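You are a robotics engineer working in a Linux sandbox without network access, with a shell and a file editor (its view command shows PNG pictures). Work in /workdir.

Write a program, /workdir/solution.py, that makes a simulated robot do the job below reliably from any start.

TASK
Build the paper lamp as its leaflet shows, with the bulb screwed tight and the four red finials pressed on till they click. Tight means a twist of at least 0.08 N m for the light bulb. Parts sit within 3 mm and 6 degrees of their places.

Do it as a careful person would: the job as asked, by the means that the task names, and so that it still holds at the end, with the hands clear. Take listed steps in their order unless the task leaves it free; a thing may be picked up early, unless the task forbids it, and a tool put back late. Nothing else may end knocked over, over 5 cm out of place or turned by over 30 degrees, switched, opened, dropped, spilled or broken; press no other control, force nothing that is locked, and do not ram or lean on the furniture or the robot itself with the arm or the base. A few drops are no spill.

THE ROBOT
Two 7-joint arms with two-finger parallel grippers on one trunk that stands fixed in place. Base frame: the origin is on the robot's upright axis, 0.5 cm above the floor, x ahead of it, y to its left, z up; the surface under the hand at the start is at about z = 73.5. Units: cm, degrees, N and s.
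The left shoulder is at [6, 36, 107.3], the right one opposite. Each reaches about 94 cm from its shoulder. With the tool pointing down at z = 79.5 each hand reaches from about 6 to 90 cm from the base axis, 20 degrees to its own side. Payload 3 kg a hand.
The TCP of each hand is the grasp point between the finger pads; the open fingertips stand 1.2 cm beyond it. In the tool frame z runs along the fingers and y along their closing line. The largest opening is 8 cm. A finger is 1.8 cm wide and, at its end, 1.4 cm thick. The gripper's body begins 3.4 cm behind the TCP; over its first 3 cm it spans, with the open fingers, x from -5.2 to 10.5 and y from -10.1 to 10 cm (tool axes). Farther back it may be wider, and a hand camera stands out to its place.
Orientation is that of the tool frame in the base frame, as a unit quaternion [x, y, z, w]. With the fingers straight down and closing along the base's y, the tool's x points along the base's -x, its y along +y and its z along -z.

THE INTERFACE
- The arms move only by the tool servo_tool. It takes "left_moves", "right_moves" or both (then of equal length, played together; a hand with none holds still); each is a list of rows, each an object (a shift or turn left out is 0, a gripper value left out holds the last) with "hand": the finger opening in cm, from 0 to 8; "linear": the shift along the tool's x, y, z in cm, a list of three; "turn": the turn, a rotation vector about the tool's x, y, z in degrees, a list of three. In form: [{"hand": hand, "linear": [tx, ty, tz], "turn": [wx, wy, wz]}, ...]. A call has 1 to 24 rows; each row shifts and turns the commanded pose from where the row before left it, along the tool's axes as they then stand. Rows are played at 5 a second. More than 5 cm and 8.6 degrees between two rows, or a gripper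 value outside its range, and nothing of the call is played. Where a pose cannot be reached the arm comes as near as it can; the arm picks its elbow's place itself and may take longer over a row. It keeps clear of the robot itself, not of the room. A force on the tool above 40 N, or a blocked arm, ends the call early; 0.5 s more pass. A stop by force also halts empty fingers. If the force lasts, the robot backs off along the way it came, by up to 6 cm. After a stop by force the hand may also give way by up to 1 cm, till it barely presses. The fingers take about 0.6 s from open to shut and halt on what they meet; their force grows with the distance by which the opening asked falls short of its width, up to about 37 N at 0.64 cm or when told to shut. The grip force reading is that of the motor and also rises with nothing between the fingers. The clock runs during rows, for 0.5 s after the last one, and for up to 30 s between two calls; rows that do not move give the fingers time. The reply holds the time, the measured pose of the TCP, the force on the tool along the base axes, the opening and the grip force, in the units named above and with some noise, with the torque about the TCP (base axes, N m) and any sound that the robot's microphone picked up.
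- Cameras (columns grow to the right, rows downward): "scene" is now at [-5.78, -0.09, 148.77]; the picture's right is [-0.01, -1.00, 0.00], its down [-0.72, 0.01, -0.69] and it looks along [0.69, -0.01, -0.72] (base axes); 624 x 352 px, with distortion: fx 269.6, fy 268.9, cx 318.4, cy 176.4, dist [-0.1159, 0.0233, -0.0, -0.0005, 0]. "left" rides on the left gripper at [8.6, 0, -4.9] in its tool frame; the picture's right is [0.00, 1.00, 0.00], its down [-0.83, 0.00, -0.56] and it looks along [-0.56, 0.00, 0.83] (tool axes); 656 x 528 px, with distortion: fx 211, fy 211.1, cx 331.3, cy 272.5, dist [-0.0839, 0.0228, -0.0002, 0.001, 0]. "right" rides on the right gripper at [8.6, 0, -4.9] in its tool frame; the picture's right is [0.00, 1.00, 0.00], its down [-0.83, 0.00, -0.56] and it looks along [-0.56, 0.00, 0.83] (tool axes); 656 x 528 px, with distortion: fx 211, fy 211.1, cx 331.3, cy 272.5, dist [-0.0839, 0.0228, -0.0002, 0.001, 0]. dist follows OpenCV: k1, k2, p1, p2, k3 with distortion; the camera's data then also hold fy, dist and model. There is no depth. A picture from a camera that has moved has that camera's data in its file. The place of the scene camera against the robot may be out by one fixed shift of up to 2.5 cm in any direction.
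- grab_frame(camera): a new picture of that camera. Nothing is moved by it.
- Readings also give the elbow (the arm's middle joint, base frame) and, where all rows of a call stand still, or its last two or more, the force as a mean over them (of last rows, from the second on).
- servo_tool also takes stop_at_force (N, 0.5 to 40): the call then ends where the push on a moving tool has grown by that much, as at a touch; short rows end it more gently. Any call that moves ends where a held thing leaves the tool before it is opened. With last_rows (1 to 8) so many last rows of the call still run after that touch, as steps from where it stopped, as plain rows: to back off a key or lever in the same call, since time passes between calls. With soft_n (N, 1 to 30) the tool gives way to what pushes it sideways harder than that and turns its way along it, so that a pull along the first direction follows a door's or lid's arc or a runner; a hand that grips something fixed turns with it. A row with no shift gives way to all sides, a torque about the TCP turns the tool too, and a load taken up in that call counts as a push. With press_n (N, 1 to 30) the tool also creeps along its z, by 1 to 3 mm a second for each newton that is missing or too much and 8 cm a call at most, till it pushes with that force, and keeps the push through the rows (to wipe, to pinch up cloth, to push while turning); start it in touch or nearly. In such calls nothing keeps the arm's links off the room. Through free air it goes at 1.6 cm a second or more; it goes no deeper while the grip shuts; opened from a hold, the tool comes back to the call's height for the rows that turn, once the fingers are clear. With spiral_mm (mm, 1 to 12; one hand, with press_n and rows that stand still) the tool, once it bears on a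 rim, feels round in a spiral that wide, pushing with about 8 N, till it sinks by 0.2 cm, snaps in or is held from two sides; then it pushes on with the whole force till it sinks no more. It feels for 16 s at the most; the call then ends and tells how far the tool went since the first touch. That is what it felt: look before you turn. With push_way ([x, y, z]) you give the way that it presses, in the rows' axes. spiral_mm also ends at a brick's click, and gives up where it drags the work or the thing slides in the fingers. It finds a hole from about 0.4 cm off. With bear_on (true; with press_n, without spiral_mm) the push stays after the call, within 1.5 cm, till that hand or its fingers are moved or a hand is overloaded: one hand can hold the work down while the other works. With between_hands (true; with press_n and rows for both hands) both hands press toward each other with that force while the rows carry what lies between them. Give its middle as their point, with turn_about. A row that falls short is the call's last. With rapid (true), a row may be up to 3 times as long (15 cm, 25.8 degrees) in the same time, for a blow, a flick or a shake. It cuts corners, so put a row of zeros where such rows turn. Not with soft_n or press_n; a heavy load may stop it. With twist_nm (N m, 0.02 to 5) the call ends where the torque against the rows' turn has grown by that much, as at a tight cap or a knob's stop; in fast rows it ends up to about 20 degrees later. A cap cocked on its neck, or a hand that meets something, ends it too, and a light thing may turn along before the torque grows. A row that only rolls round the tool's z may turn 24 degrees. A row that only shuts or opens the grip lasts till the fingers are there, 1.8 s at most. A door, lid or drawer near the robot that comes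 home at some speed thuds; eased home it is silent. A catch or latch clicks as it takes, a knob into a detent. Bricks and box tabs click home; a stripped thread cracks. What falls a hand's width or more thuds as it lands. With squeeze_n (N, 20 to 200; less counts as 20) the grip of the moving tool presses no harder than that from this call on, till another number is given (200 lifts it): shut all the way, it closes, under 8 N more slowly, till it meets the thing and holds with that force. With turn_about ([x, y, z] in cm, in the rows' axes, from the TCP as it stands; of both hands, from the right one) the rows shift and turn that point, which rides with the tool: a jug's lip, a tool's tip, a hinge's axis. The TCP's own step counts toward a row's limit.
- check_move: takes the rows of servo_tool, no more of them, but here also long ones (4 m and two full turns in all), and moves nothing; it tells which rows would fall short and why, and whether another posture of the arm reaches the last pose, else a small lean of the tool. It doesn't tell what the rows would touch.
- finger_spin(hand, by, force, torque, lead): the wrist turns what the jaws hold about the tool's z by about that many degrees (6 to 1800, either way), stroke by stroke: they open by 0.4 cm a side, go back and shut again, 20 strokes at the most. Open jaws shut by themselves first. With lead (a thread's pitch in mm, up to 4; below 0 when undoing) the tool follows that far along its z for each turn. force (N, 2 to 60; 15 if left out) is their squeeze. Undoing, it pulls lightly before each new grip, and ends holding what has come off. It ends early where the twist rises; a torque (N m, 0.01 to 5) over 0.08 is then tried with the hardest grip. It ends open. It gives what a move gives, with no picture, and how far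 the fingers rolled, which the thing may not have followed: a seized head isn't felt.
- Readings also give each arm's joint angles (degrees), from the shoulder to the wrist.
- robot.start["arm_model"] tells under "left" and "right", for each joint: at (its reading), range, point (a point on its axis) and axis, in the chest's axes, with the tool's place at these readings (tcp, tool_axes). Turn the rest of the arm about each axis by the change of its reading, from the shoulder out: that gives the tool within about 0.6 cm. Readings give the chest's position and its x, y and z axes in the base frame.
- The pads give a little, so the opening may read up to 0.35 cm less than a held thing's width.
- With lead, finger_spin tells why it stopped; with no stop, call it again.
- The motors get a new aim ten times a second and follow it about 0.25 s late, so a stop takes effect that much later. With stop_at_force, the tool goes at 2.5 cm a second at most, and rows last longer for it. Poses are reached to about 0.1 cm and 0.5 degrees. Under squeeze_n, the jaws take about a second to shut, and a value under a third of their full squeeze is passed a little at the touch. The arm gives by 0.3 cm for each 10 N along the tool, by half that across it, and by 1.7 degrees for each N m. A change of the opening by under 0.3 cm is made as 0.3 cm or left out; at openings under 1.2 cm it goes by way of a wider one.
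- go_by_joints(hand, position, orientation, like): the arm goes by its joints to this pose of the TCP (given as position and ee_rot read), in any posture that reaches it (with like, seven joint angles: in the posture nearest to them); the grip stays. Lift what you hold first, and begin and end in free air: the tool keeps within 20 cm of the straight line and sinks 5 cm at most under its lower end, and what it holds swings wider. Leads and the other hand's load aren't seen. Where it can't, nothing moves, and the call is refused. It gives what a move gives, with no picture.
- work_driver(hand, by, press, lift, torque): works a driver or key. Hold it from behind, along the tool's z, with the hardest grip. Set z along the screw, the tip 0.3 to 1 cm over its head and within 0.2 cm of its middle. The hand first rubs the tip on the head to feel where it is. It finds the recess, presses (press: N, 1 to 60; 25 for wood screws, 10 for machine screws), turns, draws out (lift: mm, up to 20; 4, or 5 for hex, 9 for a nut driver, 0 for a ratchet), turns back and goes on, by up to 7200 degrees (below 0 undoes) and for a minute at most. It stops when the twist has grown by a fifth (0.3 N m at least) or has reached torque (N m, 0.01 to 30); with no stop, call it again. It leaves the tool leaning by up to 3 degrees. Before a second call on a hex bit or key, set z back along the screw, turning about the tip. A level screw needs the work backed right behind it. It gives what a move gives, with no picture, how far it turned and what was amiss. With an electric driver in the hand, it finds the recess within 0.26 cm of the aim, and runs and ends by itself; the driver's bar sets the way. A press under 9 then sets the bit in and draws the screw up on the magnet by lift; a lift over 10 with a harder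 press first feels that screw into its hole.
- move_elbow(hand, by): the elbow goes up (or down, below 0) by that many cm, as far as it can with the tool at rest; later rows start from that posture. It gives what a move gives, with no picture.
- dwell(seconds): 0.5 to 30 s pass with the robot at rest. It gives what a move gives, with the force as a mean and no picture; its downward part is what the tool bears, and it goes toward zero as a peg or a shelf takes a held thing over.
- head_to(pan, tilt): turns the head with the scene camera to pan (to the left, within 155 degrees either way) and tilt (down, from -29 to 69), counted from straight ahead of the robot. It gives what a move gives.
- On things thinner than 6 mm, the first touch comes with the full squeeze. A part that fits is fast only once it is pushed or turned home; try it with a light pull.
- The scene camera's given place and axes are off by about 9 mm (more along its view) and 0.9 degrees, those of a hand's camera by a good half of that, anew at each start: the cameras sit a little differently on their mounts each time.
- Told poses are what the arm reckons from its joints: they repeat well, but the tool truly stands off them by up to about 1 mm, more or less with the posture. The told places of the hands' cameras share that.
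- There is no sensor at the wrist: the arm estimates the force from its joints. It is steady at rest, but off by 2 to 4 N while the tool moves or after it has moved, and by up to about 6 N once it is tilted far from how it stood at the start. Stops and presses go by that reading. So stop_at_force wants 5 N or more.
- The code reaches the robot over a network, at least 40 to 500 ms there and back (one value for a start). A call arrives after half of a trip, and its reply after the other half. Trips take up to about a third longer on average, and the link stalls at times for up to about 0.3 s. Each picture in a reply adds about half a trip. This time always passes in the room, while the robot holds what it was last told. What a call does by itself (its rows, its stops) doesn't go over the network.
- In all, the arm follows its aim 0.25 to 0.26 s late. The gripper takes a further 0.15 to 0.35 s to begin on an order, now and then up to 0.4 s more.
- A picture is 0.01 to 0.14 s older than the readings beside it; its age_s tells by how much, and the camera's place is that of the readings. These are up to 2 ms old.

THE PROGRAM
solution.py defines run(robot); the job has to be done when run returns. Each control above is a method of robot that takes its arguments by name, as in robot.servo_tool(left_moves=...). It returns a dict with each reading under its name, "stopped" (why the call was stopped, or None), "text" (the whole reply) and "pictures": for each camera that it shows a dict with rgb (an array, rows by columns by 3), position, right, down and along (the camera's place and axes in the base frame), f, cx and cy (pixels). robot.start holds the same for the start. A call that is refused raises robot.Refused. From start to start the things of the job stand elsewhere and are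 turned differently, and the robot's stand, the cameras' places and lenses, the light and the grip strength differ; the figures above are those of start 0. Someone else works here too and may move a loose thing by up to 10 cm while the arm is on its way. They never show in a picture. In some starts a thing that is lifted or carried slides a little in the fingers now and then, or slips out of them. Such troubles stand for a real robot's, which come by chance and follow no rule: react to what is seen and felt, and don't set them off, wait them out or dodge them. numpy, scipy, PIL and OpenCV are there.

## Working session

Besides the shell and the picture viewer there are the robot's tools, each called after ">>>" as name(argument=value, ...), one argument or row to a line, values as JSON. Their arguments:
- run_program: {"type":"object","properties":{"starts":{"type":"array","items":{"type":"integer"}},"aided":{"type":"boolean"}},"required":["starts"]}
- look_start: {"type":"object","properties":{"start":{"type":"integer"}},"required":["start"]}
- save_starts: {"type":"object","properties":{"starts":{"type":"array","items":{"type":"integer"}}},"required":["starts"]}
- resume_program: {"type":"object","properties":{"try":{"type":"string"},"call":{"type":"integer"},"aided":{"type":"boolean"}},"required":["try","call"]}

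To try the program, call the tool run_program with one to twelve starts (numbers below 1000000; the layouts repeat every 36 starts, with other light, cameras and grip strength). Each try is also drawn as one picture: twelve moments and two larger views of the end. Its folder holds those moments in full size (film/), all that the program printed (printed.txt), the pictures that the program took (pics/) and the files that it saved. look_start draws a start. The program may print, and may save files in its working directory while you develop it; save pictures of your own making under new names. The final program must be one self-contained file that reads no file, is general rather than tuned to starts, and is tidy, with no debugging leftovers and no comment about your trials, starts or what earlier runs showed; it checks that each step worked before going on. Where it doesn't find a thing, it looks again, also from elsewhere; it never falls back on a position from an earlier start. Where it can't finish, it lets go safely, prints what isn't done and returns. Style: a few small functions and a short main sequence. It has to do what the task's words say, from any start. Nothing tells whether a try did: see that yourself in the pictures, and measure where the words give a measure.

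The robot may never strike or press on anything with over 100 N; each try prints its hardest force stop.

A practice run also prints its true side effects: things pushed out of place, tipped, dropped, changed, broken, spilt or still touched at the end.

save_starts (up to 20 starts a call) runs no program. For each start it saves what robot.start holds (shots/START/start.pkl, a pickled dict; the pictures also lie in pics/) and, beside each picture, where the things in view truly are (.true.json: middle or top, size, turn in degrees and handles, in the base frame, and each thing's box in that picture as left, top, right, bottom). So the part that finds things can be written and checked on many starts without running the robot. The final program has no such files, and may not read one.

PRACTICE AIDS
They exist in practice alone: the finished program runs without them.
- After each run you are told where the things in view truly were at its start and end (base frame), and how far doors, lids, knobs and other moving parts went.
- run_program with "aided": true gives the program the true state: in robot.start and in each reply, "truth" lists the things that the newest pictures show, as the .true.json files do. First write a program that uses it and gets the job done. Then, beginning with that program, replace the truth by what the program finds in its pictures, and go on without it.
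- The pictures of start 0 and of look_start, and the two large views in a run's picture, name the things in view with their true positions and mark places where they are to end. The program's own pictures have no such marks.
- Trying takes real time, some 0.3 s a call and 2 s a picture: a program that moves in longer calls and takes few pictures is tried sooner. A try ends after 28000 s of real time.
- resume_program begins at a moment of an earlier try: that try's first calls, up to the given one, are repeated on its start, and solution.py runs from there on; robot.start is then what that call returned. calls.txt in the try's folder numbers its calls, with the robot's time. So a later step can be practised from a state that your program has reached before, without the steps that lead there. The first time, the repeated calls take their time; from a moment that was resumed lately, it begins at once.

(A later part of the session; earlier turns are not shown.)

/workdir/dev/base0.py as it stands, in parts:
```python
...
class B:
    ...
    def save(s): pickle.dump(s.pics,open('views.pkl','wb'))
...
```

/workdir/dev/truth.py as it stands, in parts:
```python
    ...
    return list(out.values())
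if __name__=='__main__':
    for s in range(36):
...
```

```bash
cd /workdir; ls runs/004_start1 runs/004_start1/pics; sed -n 3,40p runs/004_start1/printed.txt | cut -c1-600; head -5 runs/004_start1/calls.txt | cut -c1-300
cat > dev/mont.py <<'E'
import sys,cv2,numpy as np,glob
def mont(ims,cols=3,out='/workdir/dev/m.png',scale=1):
    ims=[cv2.resize(i,None,fx=scale,fy=scale,interpolation=cv2.INTER_CUBIC if scale>1 else cv2.INTER_AREA) for i in ims]
    h=max(i.shape[0] for i in ims);w=max(i.shape[1] for i in ims)
    rows=(len(ims)+cols-1)//cols
    W=np.zeros((rows*h,cols*w,3),np.uint8)
    for k,i in enumerate(ims): W[k//cols*h:k//cols*h+i.shape[0],k%cols*w:k%cols*w+i.shape[1]]=i
    cv2.imwrite(out,W)
if __name__=='__main__':
    fs=sys.argv[3:]
    ims=[]
    for f in fs:
        i=cv2.imread(f); cv2.putText(i,f.split('/')[-1],(3,14),0,.5,(0,255,255)); ims.append(i)
    mont(ims,int(sys.argv[1]),scale=float(sys.argv[2]))
E
python3 dev/mont.py 3 1 $(ls runs/004_start1/pics/*.png | sed -n 4,12p)
```

```text
runs/004_start1:
calls.txt
film
film.png
pics
printed.txt
solution.py
views.pkl

runs/004_start1/pics:
000_left.json
000_left.png
000_right.json
000_right.png
000_scene.json
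000_scene.png
003_left.json
003_left.png
006_left.json
006_left.png
009_left.json
009_left.png
012_left.json
012_left.png
014_left.json
014_left.png
017_left.json
017_left.png
019_left.json
019_left.png
021_left.json
021_left.png
024_left.json
024_left.png
026_left.json
026_left.png
030_right.json
030_right.png
032_right.json
032_right.png
036_right.json
036_right.png
040_right.json
040_right.png
043_scene.json
043_scene.png
go right [ 50. -35. 105.] err [-0.06 -0.06 -0.07] [ 0.11 -0.11  0.  ] F [-0.9, 0.3, -1.4] w 7.99 None t 1.5 []
clock: 1.5
left_position: [55.47, 37.68, 102.9]
left_ee_rot: [0.0, 1.0, 0.0, -0.001]
left_contact_force: [0.6, -0.4, 0.1]
left_wrist_torque: [0.02, 0.13, 0.2]
left_grip_width: 7.99
left_grip_force: 0.1
left_joint angles: [-2.5, -6.1, 0.6, 132.2, 0.1, 54.0, -2.0]
left_elbow: [10.8, 36.09, 139.58]
right_position: [49.94, -35.06, 104.93]
right_ee_rot: [0.0, 1.0, 0.001, 0.001]
right_contact_force: [-0.9, 0.3, -1.4]
right_wrist_torque: [0.03, -0.25, 0.14]
right_grip_width: 7.99
right_grip_force: 0.1
right_joint angles: [2.1, -17.2, -0.9, 140.7, -0.2, 56.4, 1.3]
right_elbow: [4.5, -36.19, 139.91]
right joints allow a turn about the tool's z of: [120.0, -220.0]
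chest position: [0.05, 0.01, 107.3]
chest axes: [[1.0, -0.0001, -0.0002], [0.0001, 1.0, 0.0], [0.0002, 0.0, 1.0]]
head pan, tilt: [5.1, 43.0] dict_keys(['stopped', 'text', 'clock', 'left_position', 'left_ee_rot', 'left_contact_force', 'left_wrist_torque', 'left_grip_width', 'left_grip_force', 'left_joint angles', 'left_elbow', 'right_position', 'right_ee_rot', 'right_contact_force', 'right_wrist_torque', 'right_grip_width', 'right_grip_force', 'right_joint angles', 'right_elbow', "right joints allow a turn about the tool's z of", 'chest position', 'chest axes', 'head pan, tilt', 'truth', 'pictures'])
go left [70.4  3.6 92.8] err [-0.05 -0.02  0.01] [0.   0.11 0.  ] F [-0.2, -0.7, 0.1] w 7.99 None t 4.4 []
taken dict_keys(['stopped', 'text', 'taken', 'truth', 'pictures'])
go left [73.42  3.6  84.38] err [0.08 0.07 0.04] [-0.01 -0.24 -0.11] F [0.5, 0.8, -0.1] w 7.99 None t 6.3 []
go left [ 69.8   3.6 105.7] err [-0.03 -0.09  0.02] [0.11 0.11 0.  ] F [1.0, -0.7, -0.9] w 7.99 None t 8.3 []
go left [81.6 27.  99.1] err [-0.02  0.03 -0.05] [0.11 0.23 0.  ] F [0.6, -0.6, 0.2] w 7.99 None t 10.8 []
go left [83.04 27.   97.54] err [-0.79  0.02  0.71] [ 0.01 -7.66  0.11] F [0.5, -1.2, 1.8] w 7.99 None t 12.5 []
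go left [77.  31.4 99.1] err [ 0.05 -0.01  0.02] [-0.32 -0.16  0.16] F [0.5, -0.7, -1.5] w 7.99 None t 16.4 []
go left [63.6 27.  99.1] err [-0.05  0.12  0.06] [ 0.11  0.11 -0.23] F [1.2, 0.0, -0.7] w 7.99 None t 20.3 []
go left [68.6 27.  83.1] err [ 0.04 -0.03 -0.04] [0.11 0.23 0.23] F [-0.2, 0.2, -0.4] w 7.99 None t 22.5 []
go left [58.6 38.  87.1] err [ 0.01  0.02 -0.05] [-0.11  0.   -0.23] F [0.2, -1.2, -0.1] w 7.99 None t 24.8 []
go left [57.6  5.  83.6] err [0.07 0.01 0.03] [0.   0.   0.23] F [2.2, -0.3, -0.4] w 7.99 None t 27.8 []
go left [64.6 17.  82.1] err [ 0.03 -0.02  0.05] [-0.11  0.   -0.34] F [0.9, -1.4, -0.9] w 7.99 None t 30.1 []
go left [ 50.  35. 105.] err [-0.15 -0.11 -0.13] [-0.23 -0.46  0.11] F [0.9, -0.1, -0.1] w 7.99 None t 32.8 []
go right [ 63.6 -22.   95.1] err [ 0.03 -0.01 -0.02] [0.   0.11 0.  ] F [-2.5, -0.7, 0.5] w 7.99 None t 34.9 []
go right [ 75.6 -19.   94.1] err [-0.04 -0.01  0.11] [ 0.   -0.23  0.  ] F [-2.5, -0.3, -3.0] w 7.99 None t 36.9 []
go right [ 70.  -3. 105.] err [ 0.01 -0.01 -0.06] [-0.24 -0.08 -0.16] F [-1.6, -1.1, -2.6] w 7.99 None t 40.4 []
1 1.5 s servo_tool
2 4.4 s servo_tool
3 4.6 s grab_frame
4 6.3 s servo_tool
5 6.5 s grab_frame
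```

View /workdir/dev/m.png

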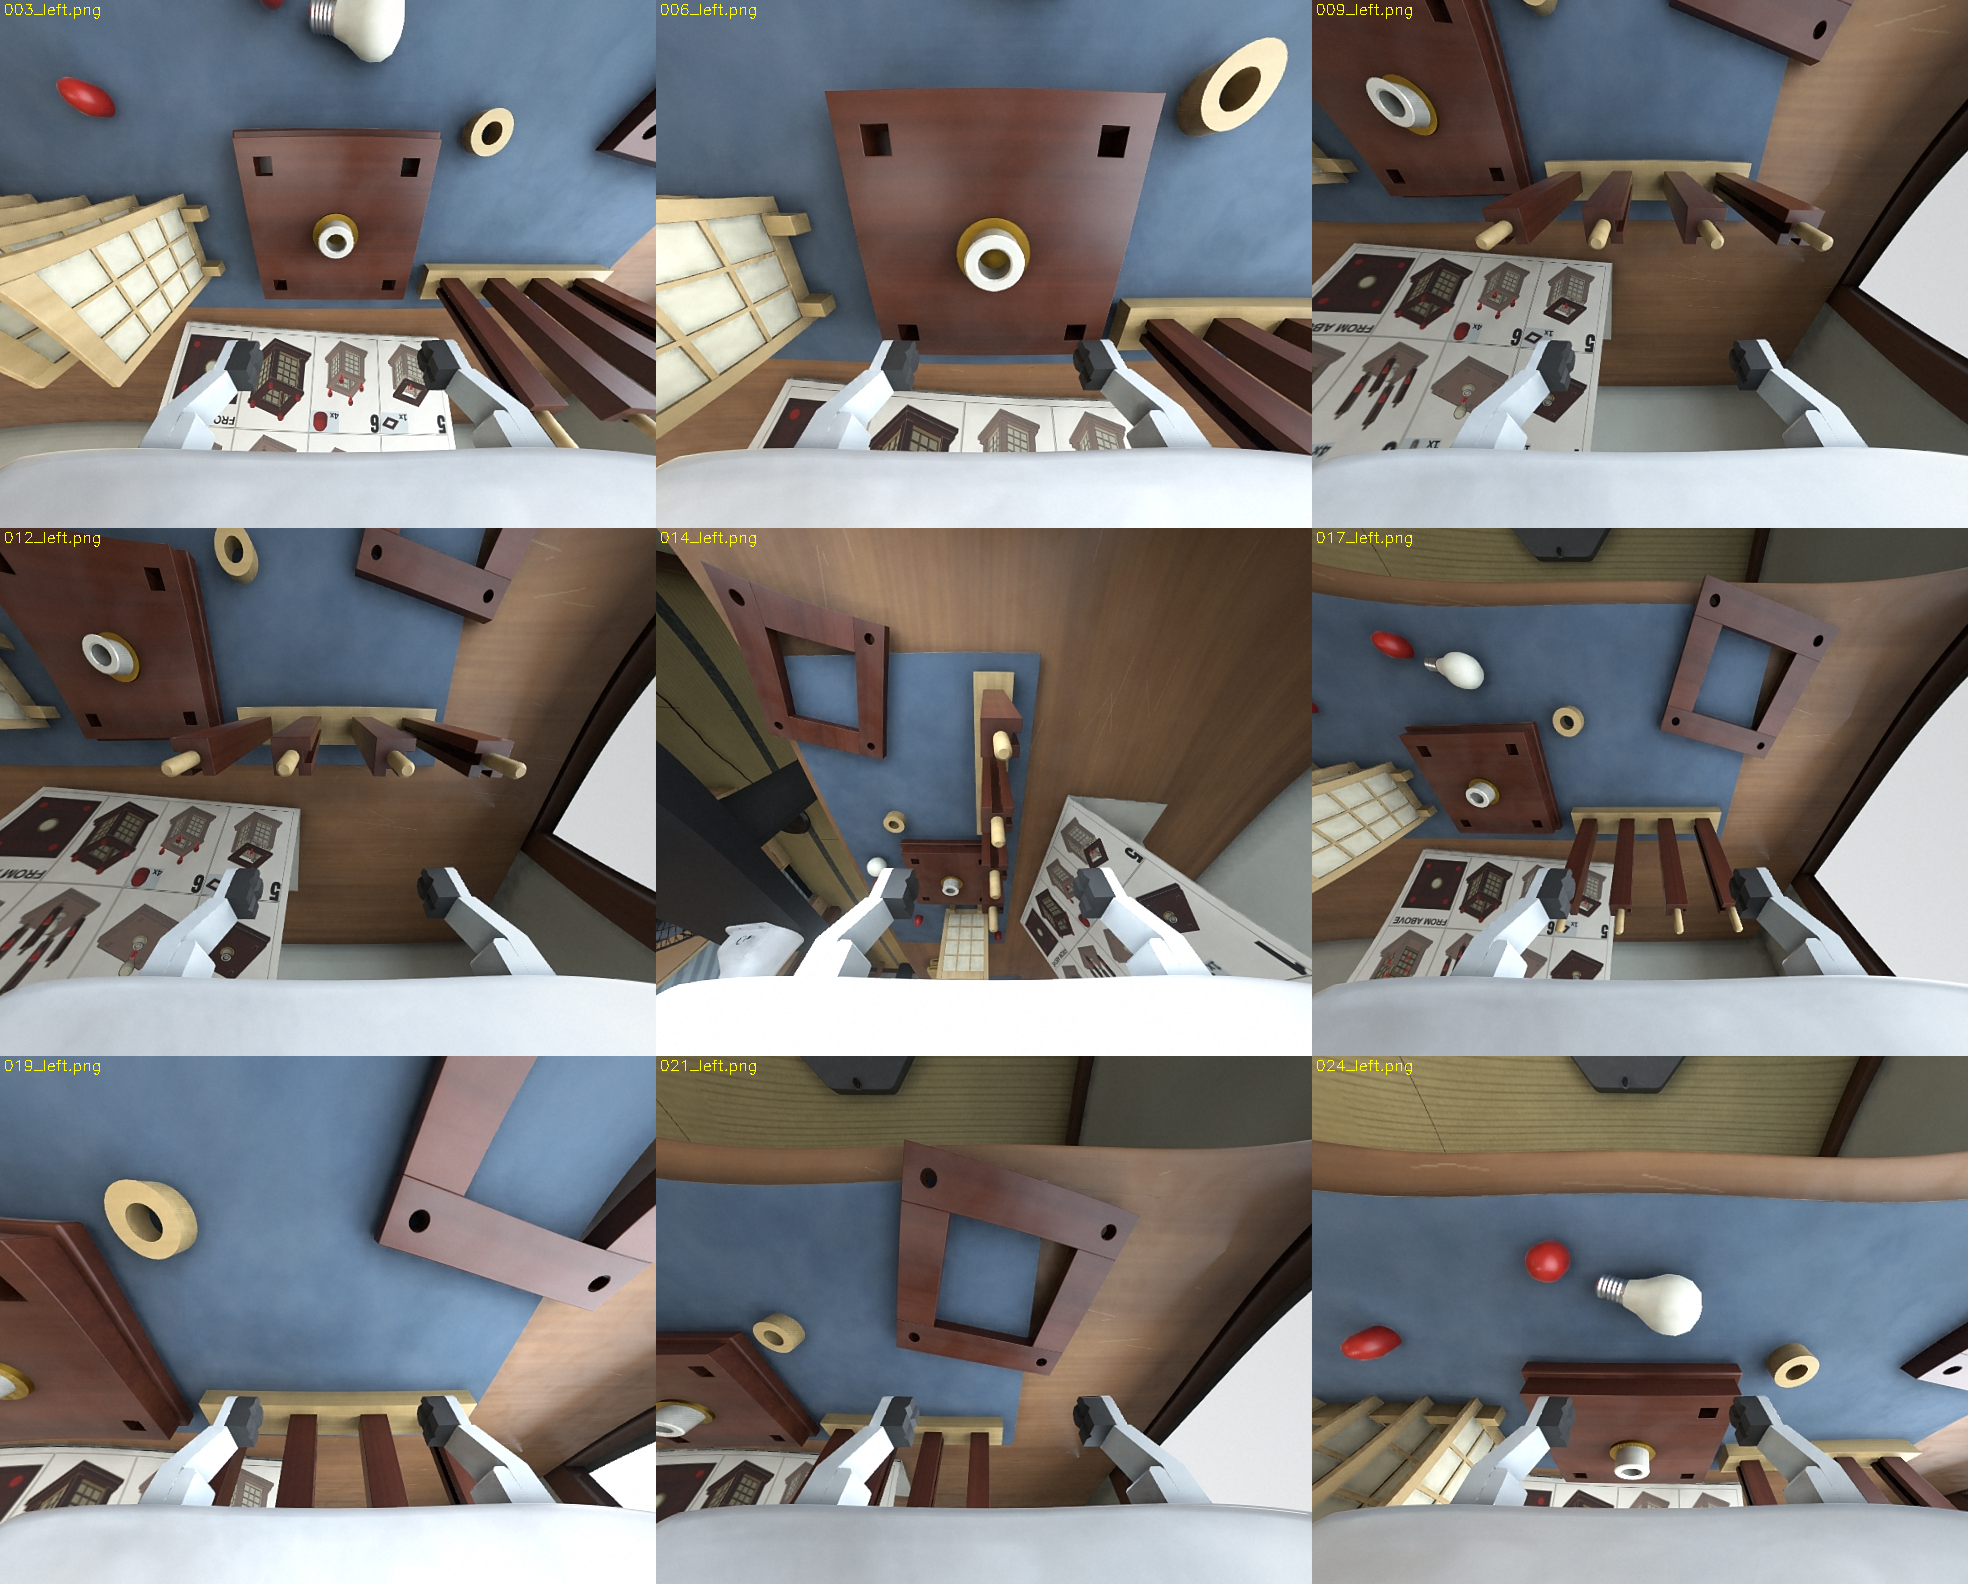

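```bash
cd /workdir && python3 dev/mont.py 3 1 $(ls runs/004_start1/pics/*.png | sed -n 13,18p); python3 -c "
import cv2,numpy as np
a=cv2.imread('runs/004_start1/pics/009_left.png')[140:270,150:540]
b=cv2.imread('runs/004_start1/pics/012_left.png')[150:280,150:540]
im=np.vstack([a,b]); im=(255*(im/255.)**0.55).astype(np.uint8)
cv2.imwrite('dev/z.png',cv2.resize(im,None,fx=4.5,fy=4.5,interpolation=cv2.INTER_CUBIC))"
```

```text
(no output)
```

View /workdir/dev/m.png

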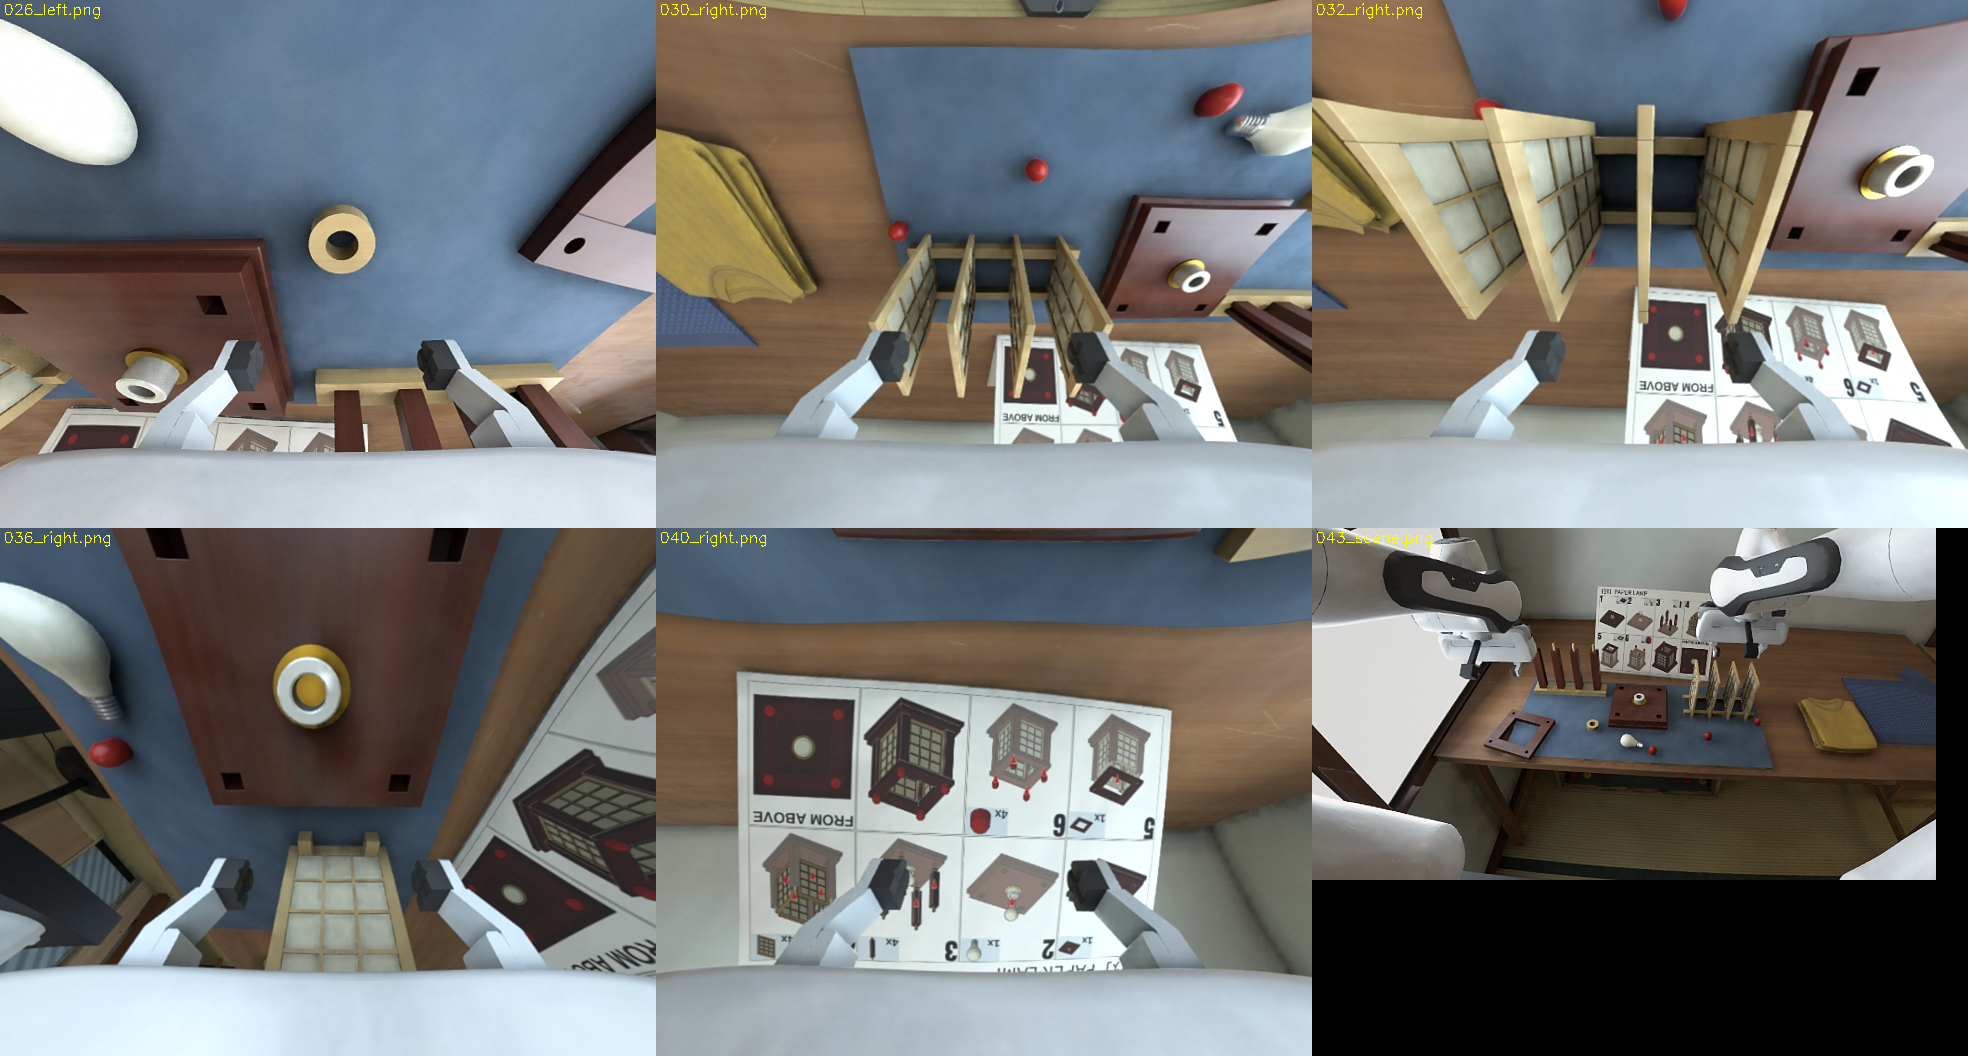

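View /workdir/dev/z.png

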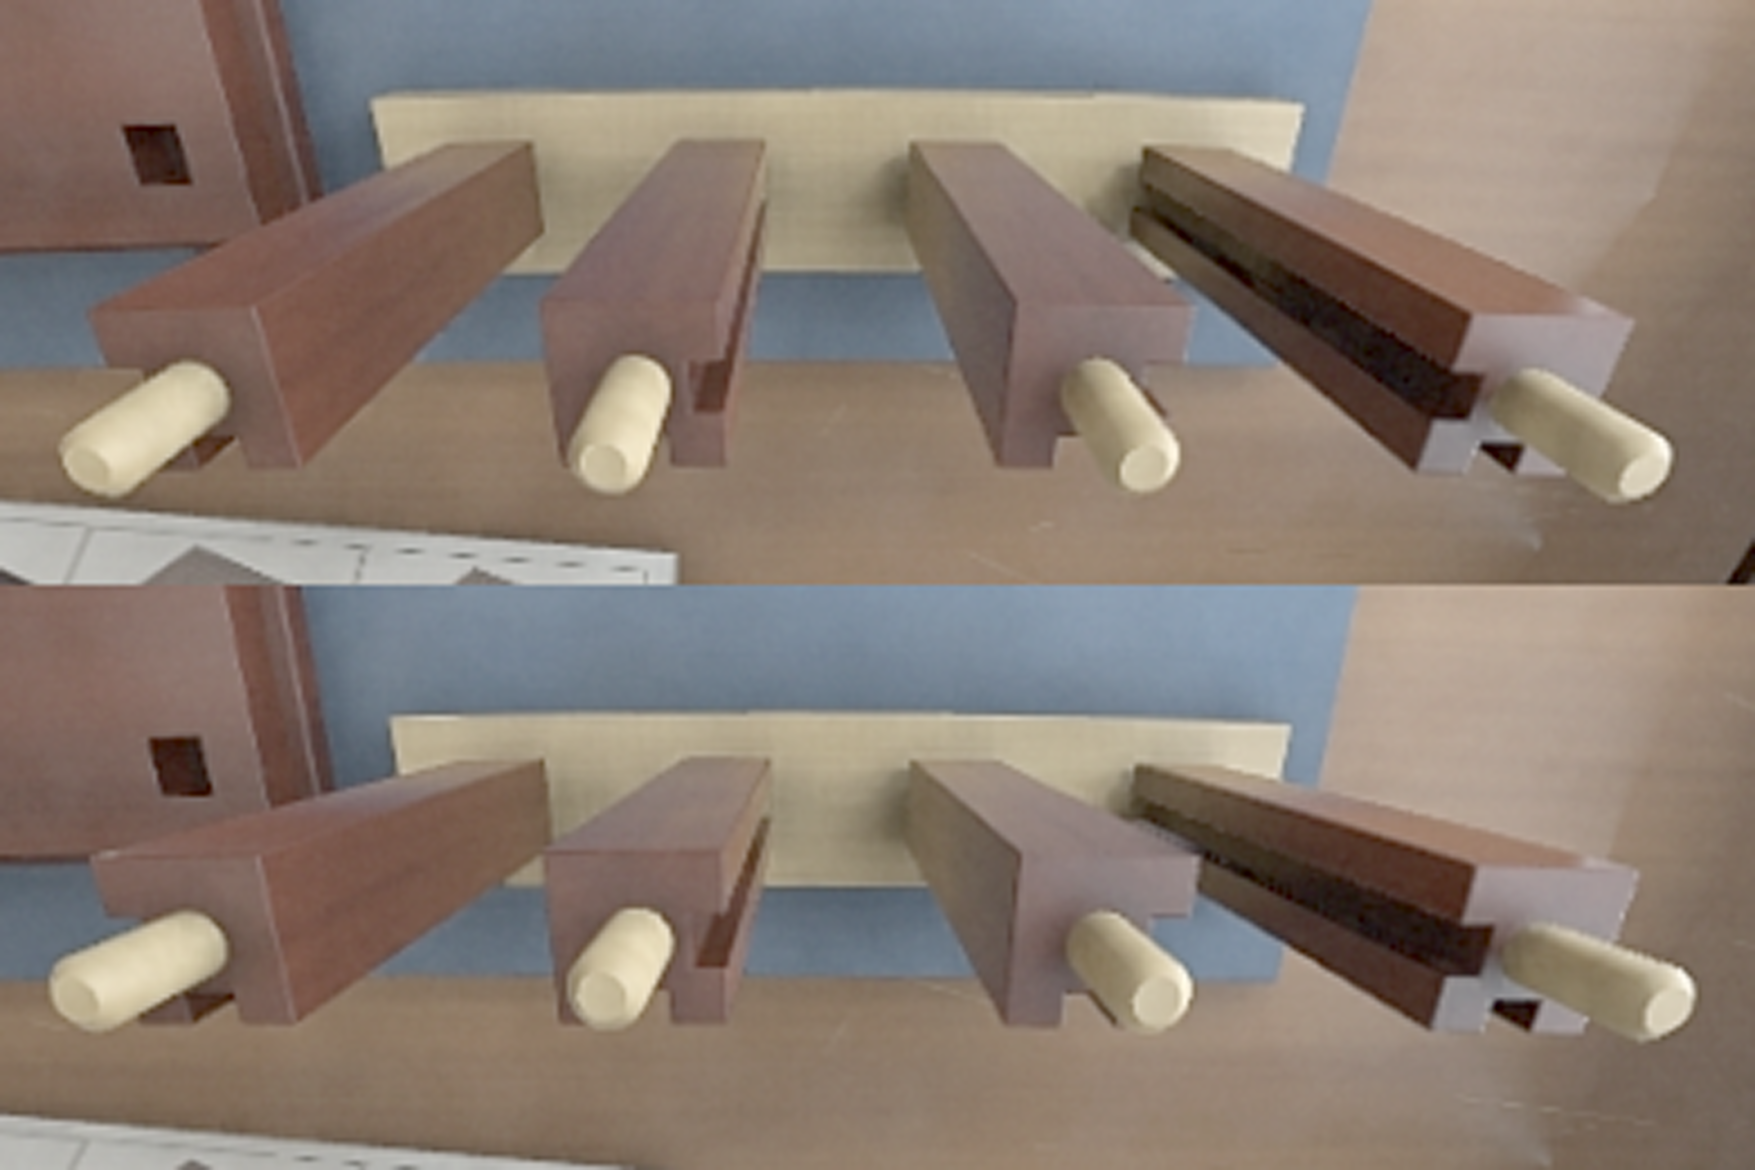

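```bash
cd /workdir && cat > dev/geo.py <<'E'
import numpy as np, cv2, pickle, json, sys
from numpy.linalg import inv, norm
from scipy.spatial.transform import Rotation as Rot
from scipy.optimize import least_squares
sys.path.insert(0,'/workdir/dev')
from mont import mont
def nudge(v):
    T=np.eye(4);T[:3,3]=v[:3];T[:3,:3]=Rot.from_rotvec(v[3:6],degrees=True).as_matrix();return T
def ap(T,P): return np.asarray(P,float)@T[:3,:3].T+T[:3,3]
class V:
    def __init__(s,pic):
        s.pic=pic;s.rgb=np.asarray(pic['rgb']).astype(np.float32)
        s.T=np.eye(4);s.T[:3]=np.array([pic['right'],pic['down'],pic['along'],pic['position']]).T
        s.K=np.array([[pic['f'],0,pic['cx']],[0,pic['fy'],pic['cy']],[0,0,1]]);s.d=np.array(pic['dist'],float)
        s.M=np.eye(4)
    def proj(s,P,M=None):
        c=ap(inv(s.T@(s.M if M is None else M)),P);z=np.maximum(c[...,2],.1);x=c[...,0]/z;y=c[...,1]/z
        k1,k2,p1,p2,_=s.d;r=x*x+y*y;k=1+k1*r+k2*r*r
        return np.stack([s.K[0,0]*(x*k+2*p1*x*y+p2*(r+2*x*x))+s.K[0,2],s.K[1,1]*(y*k+p1*(r+2*y*y)+2*p2*x*y)+s.K[1,2]],-1)
    def ray(s,uv):
        n=cv2.undistortPointsIter(np.array(uv,float).reshape(-1,1,2),s.K,s.d,None,None,(3,50,1e-7)).reshape(-1,2)
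        T=s.T@s.M
        return T[:3,3],np.c_[n,np.ones(len(n))]@T[:3,:3].T
    def onplane(s,uv,z,ax=2):
        o,d=s.ray(uv);return o+d*((z-o[ax])/d[:,ax])[:,None]
    def ortho(s,c,half,res,ex=(0,-1,0),ey=(-1,0,0),grid=1):
        g=np.arange(-half,half+1e-6,res);X,Y=np.meshgrid(g,g)
        P=np.array(c)+X[...,None]*ex+Y[...,None]*ey
        uv=s.proj(P).astype(np.float32)
        im=cv2.remap(s.rgb,uv[...,0],uv[...,1],cv2.INTER_CUBIC)
        im=(255*(np.clip(im,0,255)/255)**.7).astype(np.uint8)[...,::-1].copy()
        if grid:
            for a in np.arange(-(half//grid)*grid,half+1e-6,grid):
                for b in np.arange(-(half//grid)*grid,half+1e-6,grid):
                    cv2.circle(im,(int(round((a+half)/res)),int(round((b+half)/res))),1,(0,255,0) if a and b else (0,0,255),-1)
        return im
def seg(a,b,n,m=0.1):
    a=np.array(a,float);b=np.array(b,float);t=np.linspace(m,1-m,n)[:,None]
    return np.c_[a+t*(b-a),np.tile((b-a)/norm(b-a),(n,1))]
def rect(cx,cy,hx,hy,z,n,m=.1):
    c=[(cx+hx*i,cy+hy*j,z) for i,j in [(1,1),(-1,1),(-1,-1),(1,-1)]]
    return np.vstack([seg(c[i],c[(i+1)%4],n,m) for i in range(4)])
def circ(cx,cy,r,z,n):
    a=np.arange(n)*2*np.pi/n
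    return np.c_[cx+r*np.cos(a),cy+r*np.sin(a),np.full(n,z),-np.sin(a),np.cos(a),np.zeros(n)]
def tr(T,E): return np.c_[ap(T,E[:,:3]),E[:,3:]@T[:3,:3].T]
def match(v,E,M,r,gam=1.0):
    uv=v.proj(E[:,:3],M);t=v.proj(E[:,:3]+.01*E[:,3:],M)-uv;t/=norm(t,axis=1)[:,None]+1e-12
    n=t[:,::-1]*[1,-1];s=np.arange(-r-1,r+1.01,.25)
    q=(uv[:,None]+s[None,:,None]*n[:,None]).astype(np.float32)
    pr=cv2.remap(cv2.GaussianBlur(255*(v.rgb/255)**gam,(0,0),.6),q[...,0],q[...,1],cv2.INTER_CUBIC)
    g=norm(pr[:,4:]-pr[:,:-4],axis=2);s=s[2:-2]
    k=np.clip(g.argmax(1),2,len(s)-3);i=np.arange(len(k))
    a,b,c=g[i,k-2],g[i,k],g[i,k+2]
    off=s[k]+.25*(a-c)/np.minimum(a-2*b+c,-1e-6)
    ok=(b>3)&(b>=a)&(b>=c)&(uv[:,0]>3)&(uv[:,0]<652)&(uv[:,1]>3)&(uv[:,1]<445)
    return uv+off[:,None]*n,n,ok
def fit(views,model,x0,rs=(8,5,3,2,2),prior=None,gam=1.0):
    "model(x,i)->(E,M)"
    x=np.array(x0,float)
    for r in rs:
        ms=[match(v,*model(x,i),r,gam) for i,v in enumerate(views)]
        def res(x):
            o=[]
            for i,(v,(q,n,ok)) in enumerate(zip(views,ms)):
                E,M=model(x,i);o.append(((v.proj(E[:,:3],M)-q)*n).sum(1)[ok])
            o.append((x-x0)*(0.3 if prior is None else prior))
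            return np.concatenate(o)
        sol=least_squares(res,x,loss='cauchy',f_scale=r/6);x=sol.x
    print('med res',np.median(abs(sol.fun)),len(sol.fun))
    return x
def draw(v,E,M=None,z=3,pad=20):
    uv=v.proj(E[:,:3],M);lo=np.clip(uv.min(0)-pad,0,[600,480]).astype(int);hi=np.clip(uv.max(0)+pad,20,[656,528]).astype(int)
    im=cv2.resize((255*(v.rgb[lo[1]:hi[1],lo[0]:hi[0],::-1]/255)**.7).astype(np.uint8),None,fx=z,fy=z,interpolation=cv2.INTER_CUBIC)
    for p in ((uv-lo+.5)*z-.5):
        if abs(p).max()<1e4: cv2.circle(im,(int(round(p[0])),int(round(p[1]))),1,(0,255,0),-1)
    return im
E
cat > dev/m1.py <<'E'
from geo import *
np.set_printoptions(precision=3,suppress=True)
D=pickle.load(open('/workdir/runs/004_start1/views.pkl','rb'))
Vs=[V(d['pic']) for d in D]
for d,v in zip(D[:-1],Vs):
    T=np.eye(4);T[:3,3],T[:3,:3]=d['pose'];X=inv(T)@v.T
    print(d['tag'],X[:3,3],X[:3,2],d['pic']['age_s'])
print(Vs[0].onplane([[263,166],[410,167],[281,285],[388,285],[233,139],[440,140]],78.4))
print(Vs[1].onplane([[221,140],[458,141],[169,92],[509,94]],78.4))
print(Vs[7].onplane([[272,121],[452,176],[258,281],[385,306]],77.1))
mont([Vs[0].ortho([69.8,3.6,78.4],10,.025),Vs[7].ortho([56.4,38.4,77.1],10,.025)],2)
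E
cd dev && python3 m1.py
```

```text
plinth [ 8.67  -0.06  -4.843] [-0.563 -0.001  0.826] 0.054
plinth [ 8.659 -0.086 -4.863] [-0.562 -0.001  0.827] 0.033
posts [ 8.679 -0.09  -4.836] [-0.564 -0.001  0.826] 0.045
posts [ 8.664 -0.063 -4.873] [-0.563 -0.002  0.826] 0.031
posts [ 8.673 -0.042 -4.859] [-0.562 -0.001  0.827] 0.025
posts [ 8.68  -0.045 -4.843] [-0.563 -0.001  0.826] 0.032
posts [ 8.67  -0.046 -4.835] [-0.563 -0.001  0.826] 0.03
frame [ 8.67  -0.064 -4.85 ] [-0.564 -0.001  0.826] 0.051
bulb [ 8.7   -0.065 -4.85 ] [-0.563 -0.001  0.826] 0.037
ring [ 8.69  -0.082 -4.86 ] [-0.563  0.     0.827] 0.024
panels [ 8.63   0.01  -5.023] [-0.564 -0.001  0.826] 0.044
panels [ 8.62   0.01  -5.005] [-0.562 -0.001  0.827] 0.032
panels [ 8.619 -0.004 -5.031] [-0.564  0.001  0.826] 0.042
leaflet [ 8.619 -0.005 -4.98 ] [-0.564 -0.001  0.826] 0.049
[[63.958 -2.24  78.4  ]
 [64.034 10.135 78.4  ]
 [76.52  -2.318 78.4  ]
 [76.522 10.061 78.4  ]
 [61.89  -4.355 78.4  ]
 [61.962 12.2   78.4  ]]
[[63.826 -2.124 78.4  ]
 [63.886 10.166 78.4  ]
 [61.697 -4.328 78.4  ]
 [61.83  12.251 78.4  ]]
[[49.25  34.457 77.1  ]
 [52.286 45.974 77.1  ]
 [60.94  31.413 77.1  ]
 [63.948 43.033 77.1  ]]
```

View /workdir/dev/m.png

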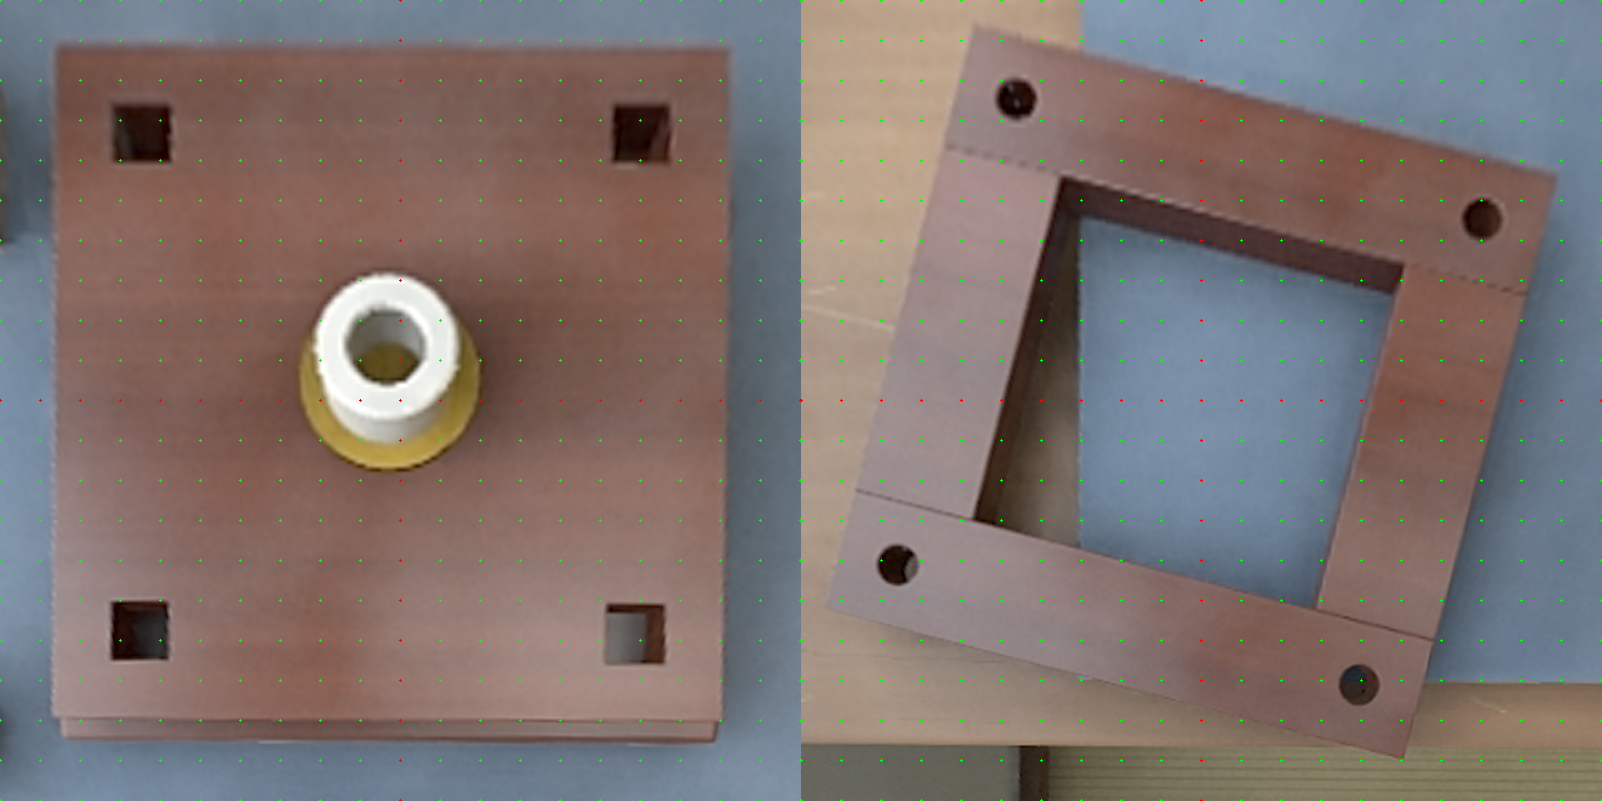

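```bash
cd /workdir/dev && cat > m2.py <<'E'
from geo import *
np.set_printoptions(precision=3,suppress=True,linewidth=200)
D=pickle.load(open('/workdir/runs/004_start1/views.pkl','rb'))
Vs=[V(d['pic']) for d in D][:10]
# coarse from clicks
obs={0:[((-1,-1),(263,166)),((-1,1),(410,167)),((1,-1),(281,285)),((1,1),(388,285))],1:[((-1,-1),(221,140)),((-1,1),(458,141))],
2:[((1,1),(185,174)),((1,-1),(83,176))],3:[((-1,1),(155,51)),((1,1),(190,191)),((1,-1),(93,192))],4:[((-1,-1),(257,329))],5:[((-1,-1),(112,222)),((-1,1),(199,222)),((1,-1),(155,297)),((1,1),(222,296))],9:[((-1,1),(211,305))]}
def r(x):
    return np.concatenate([Vs[i].proj(ap(nudge([*x[6:9],0,0,x[9]]),[a*6.2,b*6.2,0]),nudge(x[:6]))-uv for i,l in obs.items() for (a,b),uv in l]+[x[:6]])
s=least_squares(r,[0]*6+[69.8,3.6,78.4,0]);print(s.x,abs(s.fun).max())
names='mx my mz rx ry rz px py pz pyaw half hole hh sockz sockr socki colz colr fx fy fz fyaw fhalf fin fhole fr rx_ ry_ rz_ rr ri'.split()
x0=np.r_[s.x,8.3,6.2,.72,2.6,1.55,.82,.3,2.2,56.4,38.4,77.1,-14,7.8,4.6,6.2,.52,60.8,17.1,77.3,1.8,.85]
def model(x,i):
    p=dict(zip(names,x))
    E=[rect(0,0,p['half'],p['half'],0,20),circ(0,0,p['socki'],p['sockz'],16)]+[rect(a*p['hole'],b*p['hole'],p['hh'],p['hh'],0,3,.25) for a in(-1,1) for b in(-1,1)]
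    if i<2:E+=[circ(0,0,p['sockr'],p['sockz'],16)[[0,1,2,3,4,12,13,14,15]],circ(0,0,p['colr'],p['colz'],16)[3:14]]
    E=[tr(nudge([*x[6:9],0,0,x[9]]),np.vstack(E))]
    if i in(4,5,7): E.append(tr(nudge([p['fx'],p['fy'],p['fz'],0,0,p['fyaw']]),np.vstack([rect(0,0,p['fhalf'],p['fhalf'],0,20),rect(0,0,p['fin'],p['fin'],0,10)]+[circ(a*p['fhole'],b*p['fhole'],p['fr'],0,10) for a in(-1,1) for b in(-1,1)])))
    if i in(0,1,6,8,9): E.append(circ(p['rx_'],p['ry_'],p['ri'],p['rz_'],16))
    if i in(0,1,8): E.append(circ(p['rx_'],p['ry_'],p['rr'],p['rz_'],16))
    return np.vstack(E),nudge(x[:6])
Vs[9].M=nudge(s.x[:6]);print(Vs[9].onplane([[342,243]],77.3));x0[-5:-3]=Vs[9].onplane([[342,243]],77.3)[0,:2]
for gam in(2.2,1):
    x=fit(Vs,model,x0,(4,3,2,2,1.5),gam=gam)
    print({n:round(float(v),3) for n,v in zip(names,x)})
np.save('ml.npy',x[:6])
mont([draw(Vs[i],*model(x,i),z=2) for i in(0,1,4,5)],2)
E
python3 m2.py
```

```text
[ 5.75   4.738  2.424  1.052  0.719 -0.12  75.278  9.861 78.578 -0.049] 5.750284122967444
[[66.135 23.347 77.3  ]]
med res 0.20922936135275194 1084
{'mx': 5.733, 'my': 3.715, 'mz': 3.854, 'rx': 0.732, 'ry': 0.39, 'rz': 0.067, 'px': 75.182, 'py': 9.778, 'pz': 77.258, 'pyaw': -0.338, 'half': 8.377, 'hole': 6.183, 'hh': 0.745, 'sockz': 1.959, 'sockr': 1.553, 'socki': 0.881, 'colz': 0.222, 'colr': 2.158, 'fx': 56.63, 'fy': 38.392, 'fz': 75.715, 'fyaw': -15.096, 'fhalf': 7.966, 'fin': 4.614, 'fhole': 6.238, 'fr': 0.587, 'rx_': 66.241, 'ry_': 23.312, 'rz_': 75.603, 'rr': 1.799, 'ri': 0.895}
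med res 0.2523862147737082 1205
{'mx': 5.772, 'my': 3.759, 'mz': 3.927, 'rx': 0.741, 'ry': 0.391, 'rz': 0.073, 'px': 75.253, 'py': 9.812, 'pz': 77.21, 'pyaw': -0.353, 'half': 8.38, 'hole': 6.184, 'hh': 0.73, 'sockz': 1.964, 'sockr': 1.585, 'socki': 0.858, 'colz': -1.416, 'colr': 2.363, 'fx': 56.734, 'fy': 38.261, 'fz': 75.558, 'fyaw': -15.46, 'fhalf': 7.882, 'fin': 4.6, 'fhole': 6.186, 'fr': 0.475, 'rx_': 66.316, 'ry_': 23.35, 'rz_': 75.569, 'rr': 1.806, 'ri': 0.886}
```

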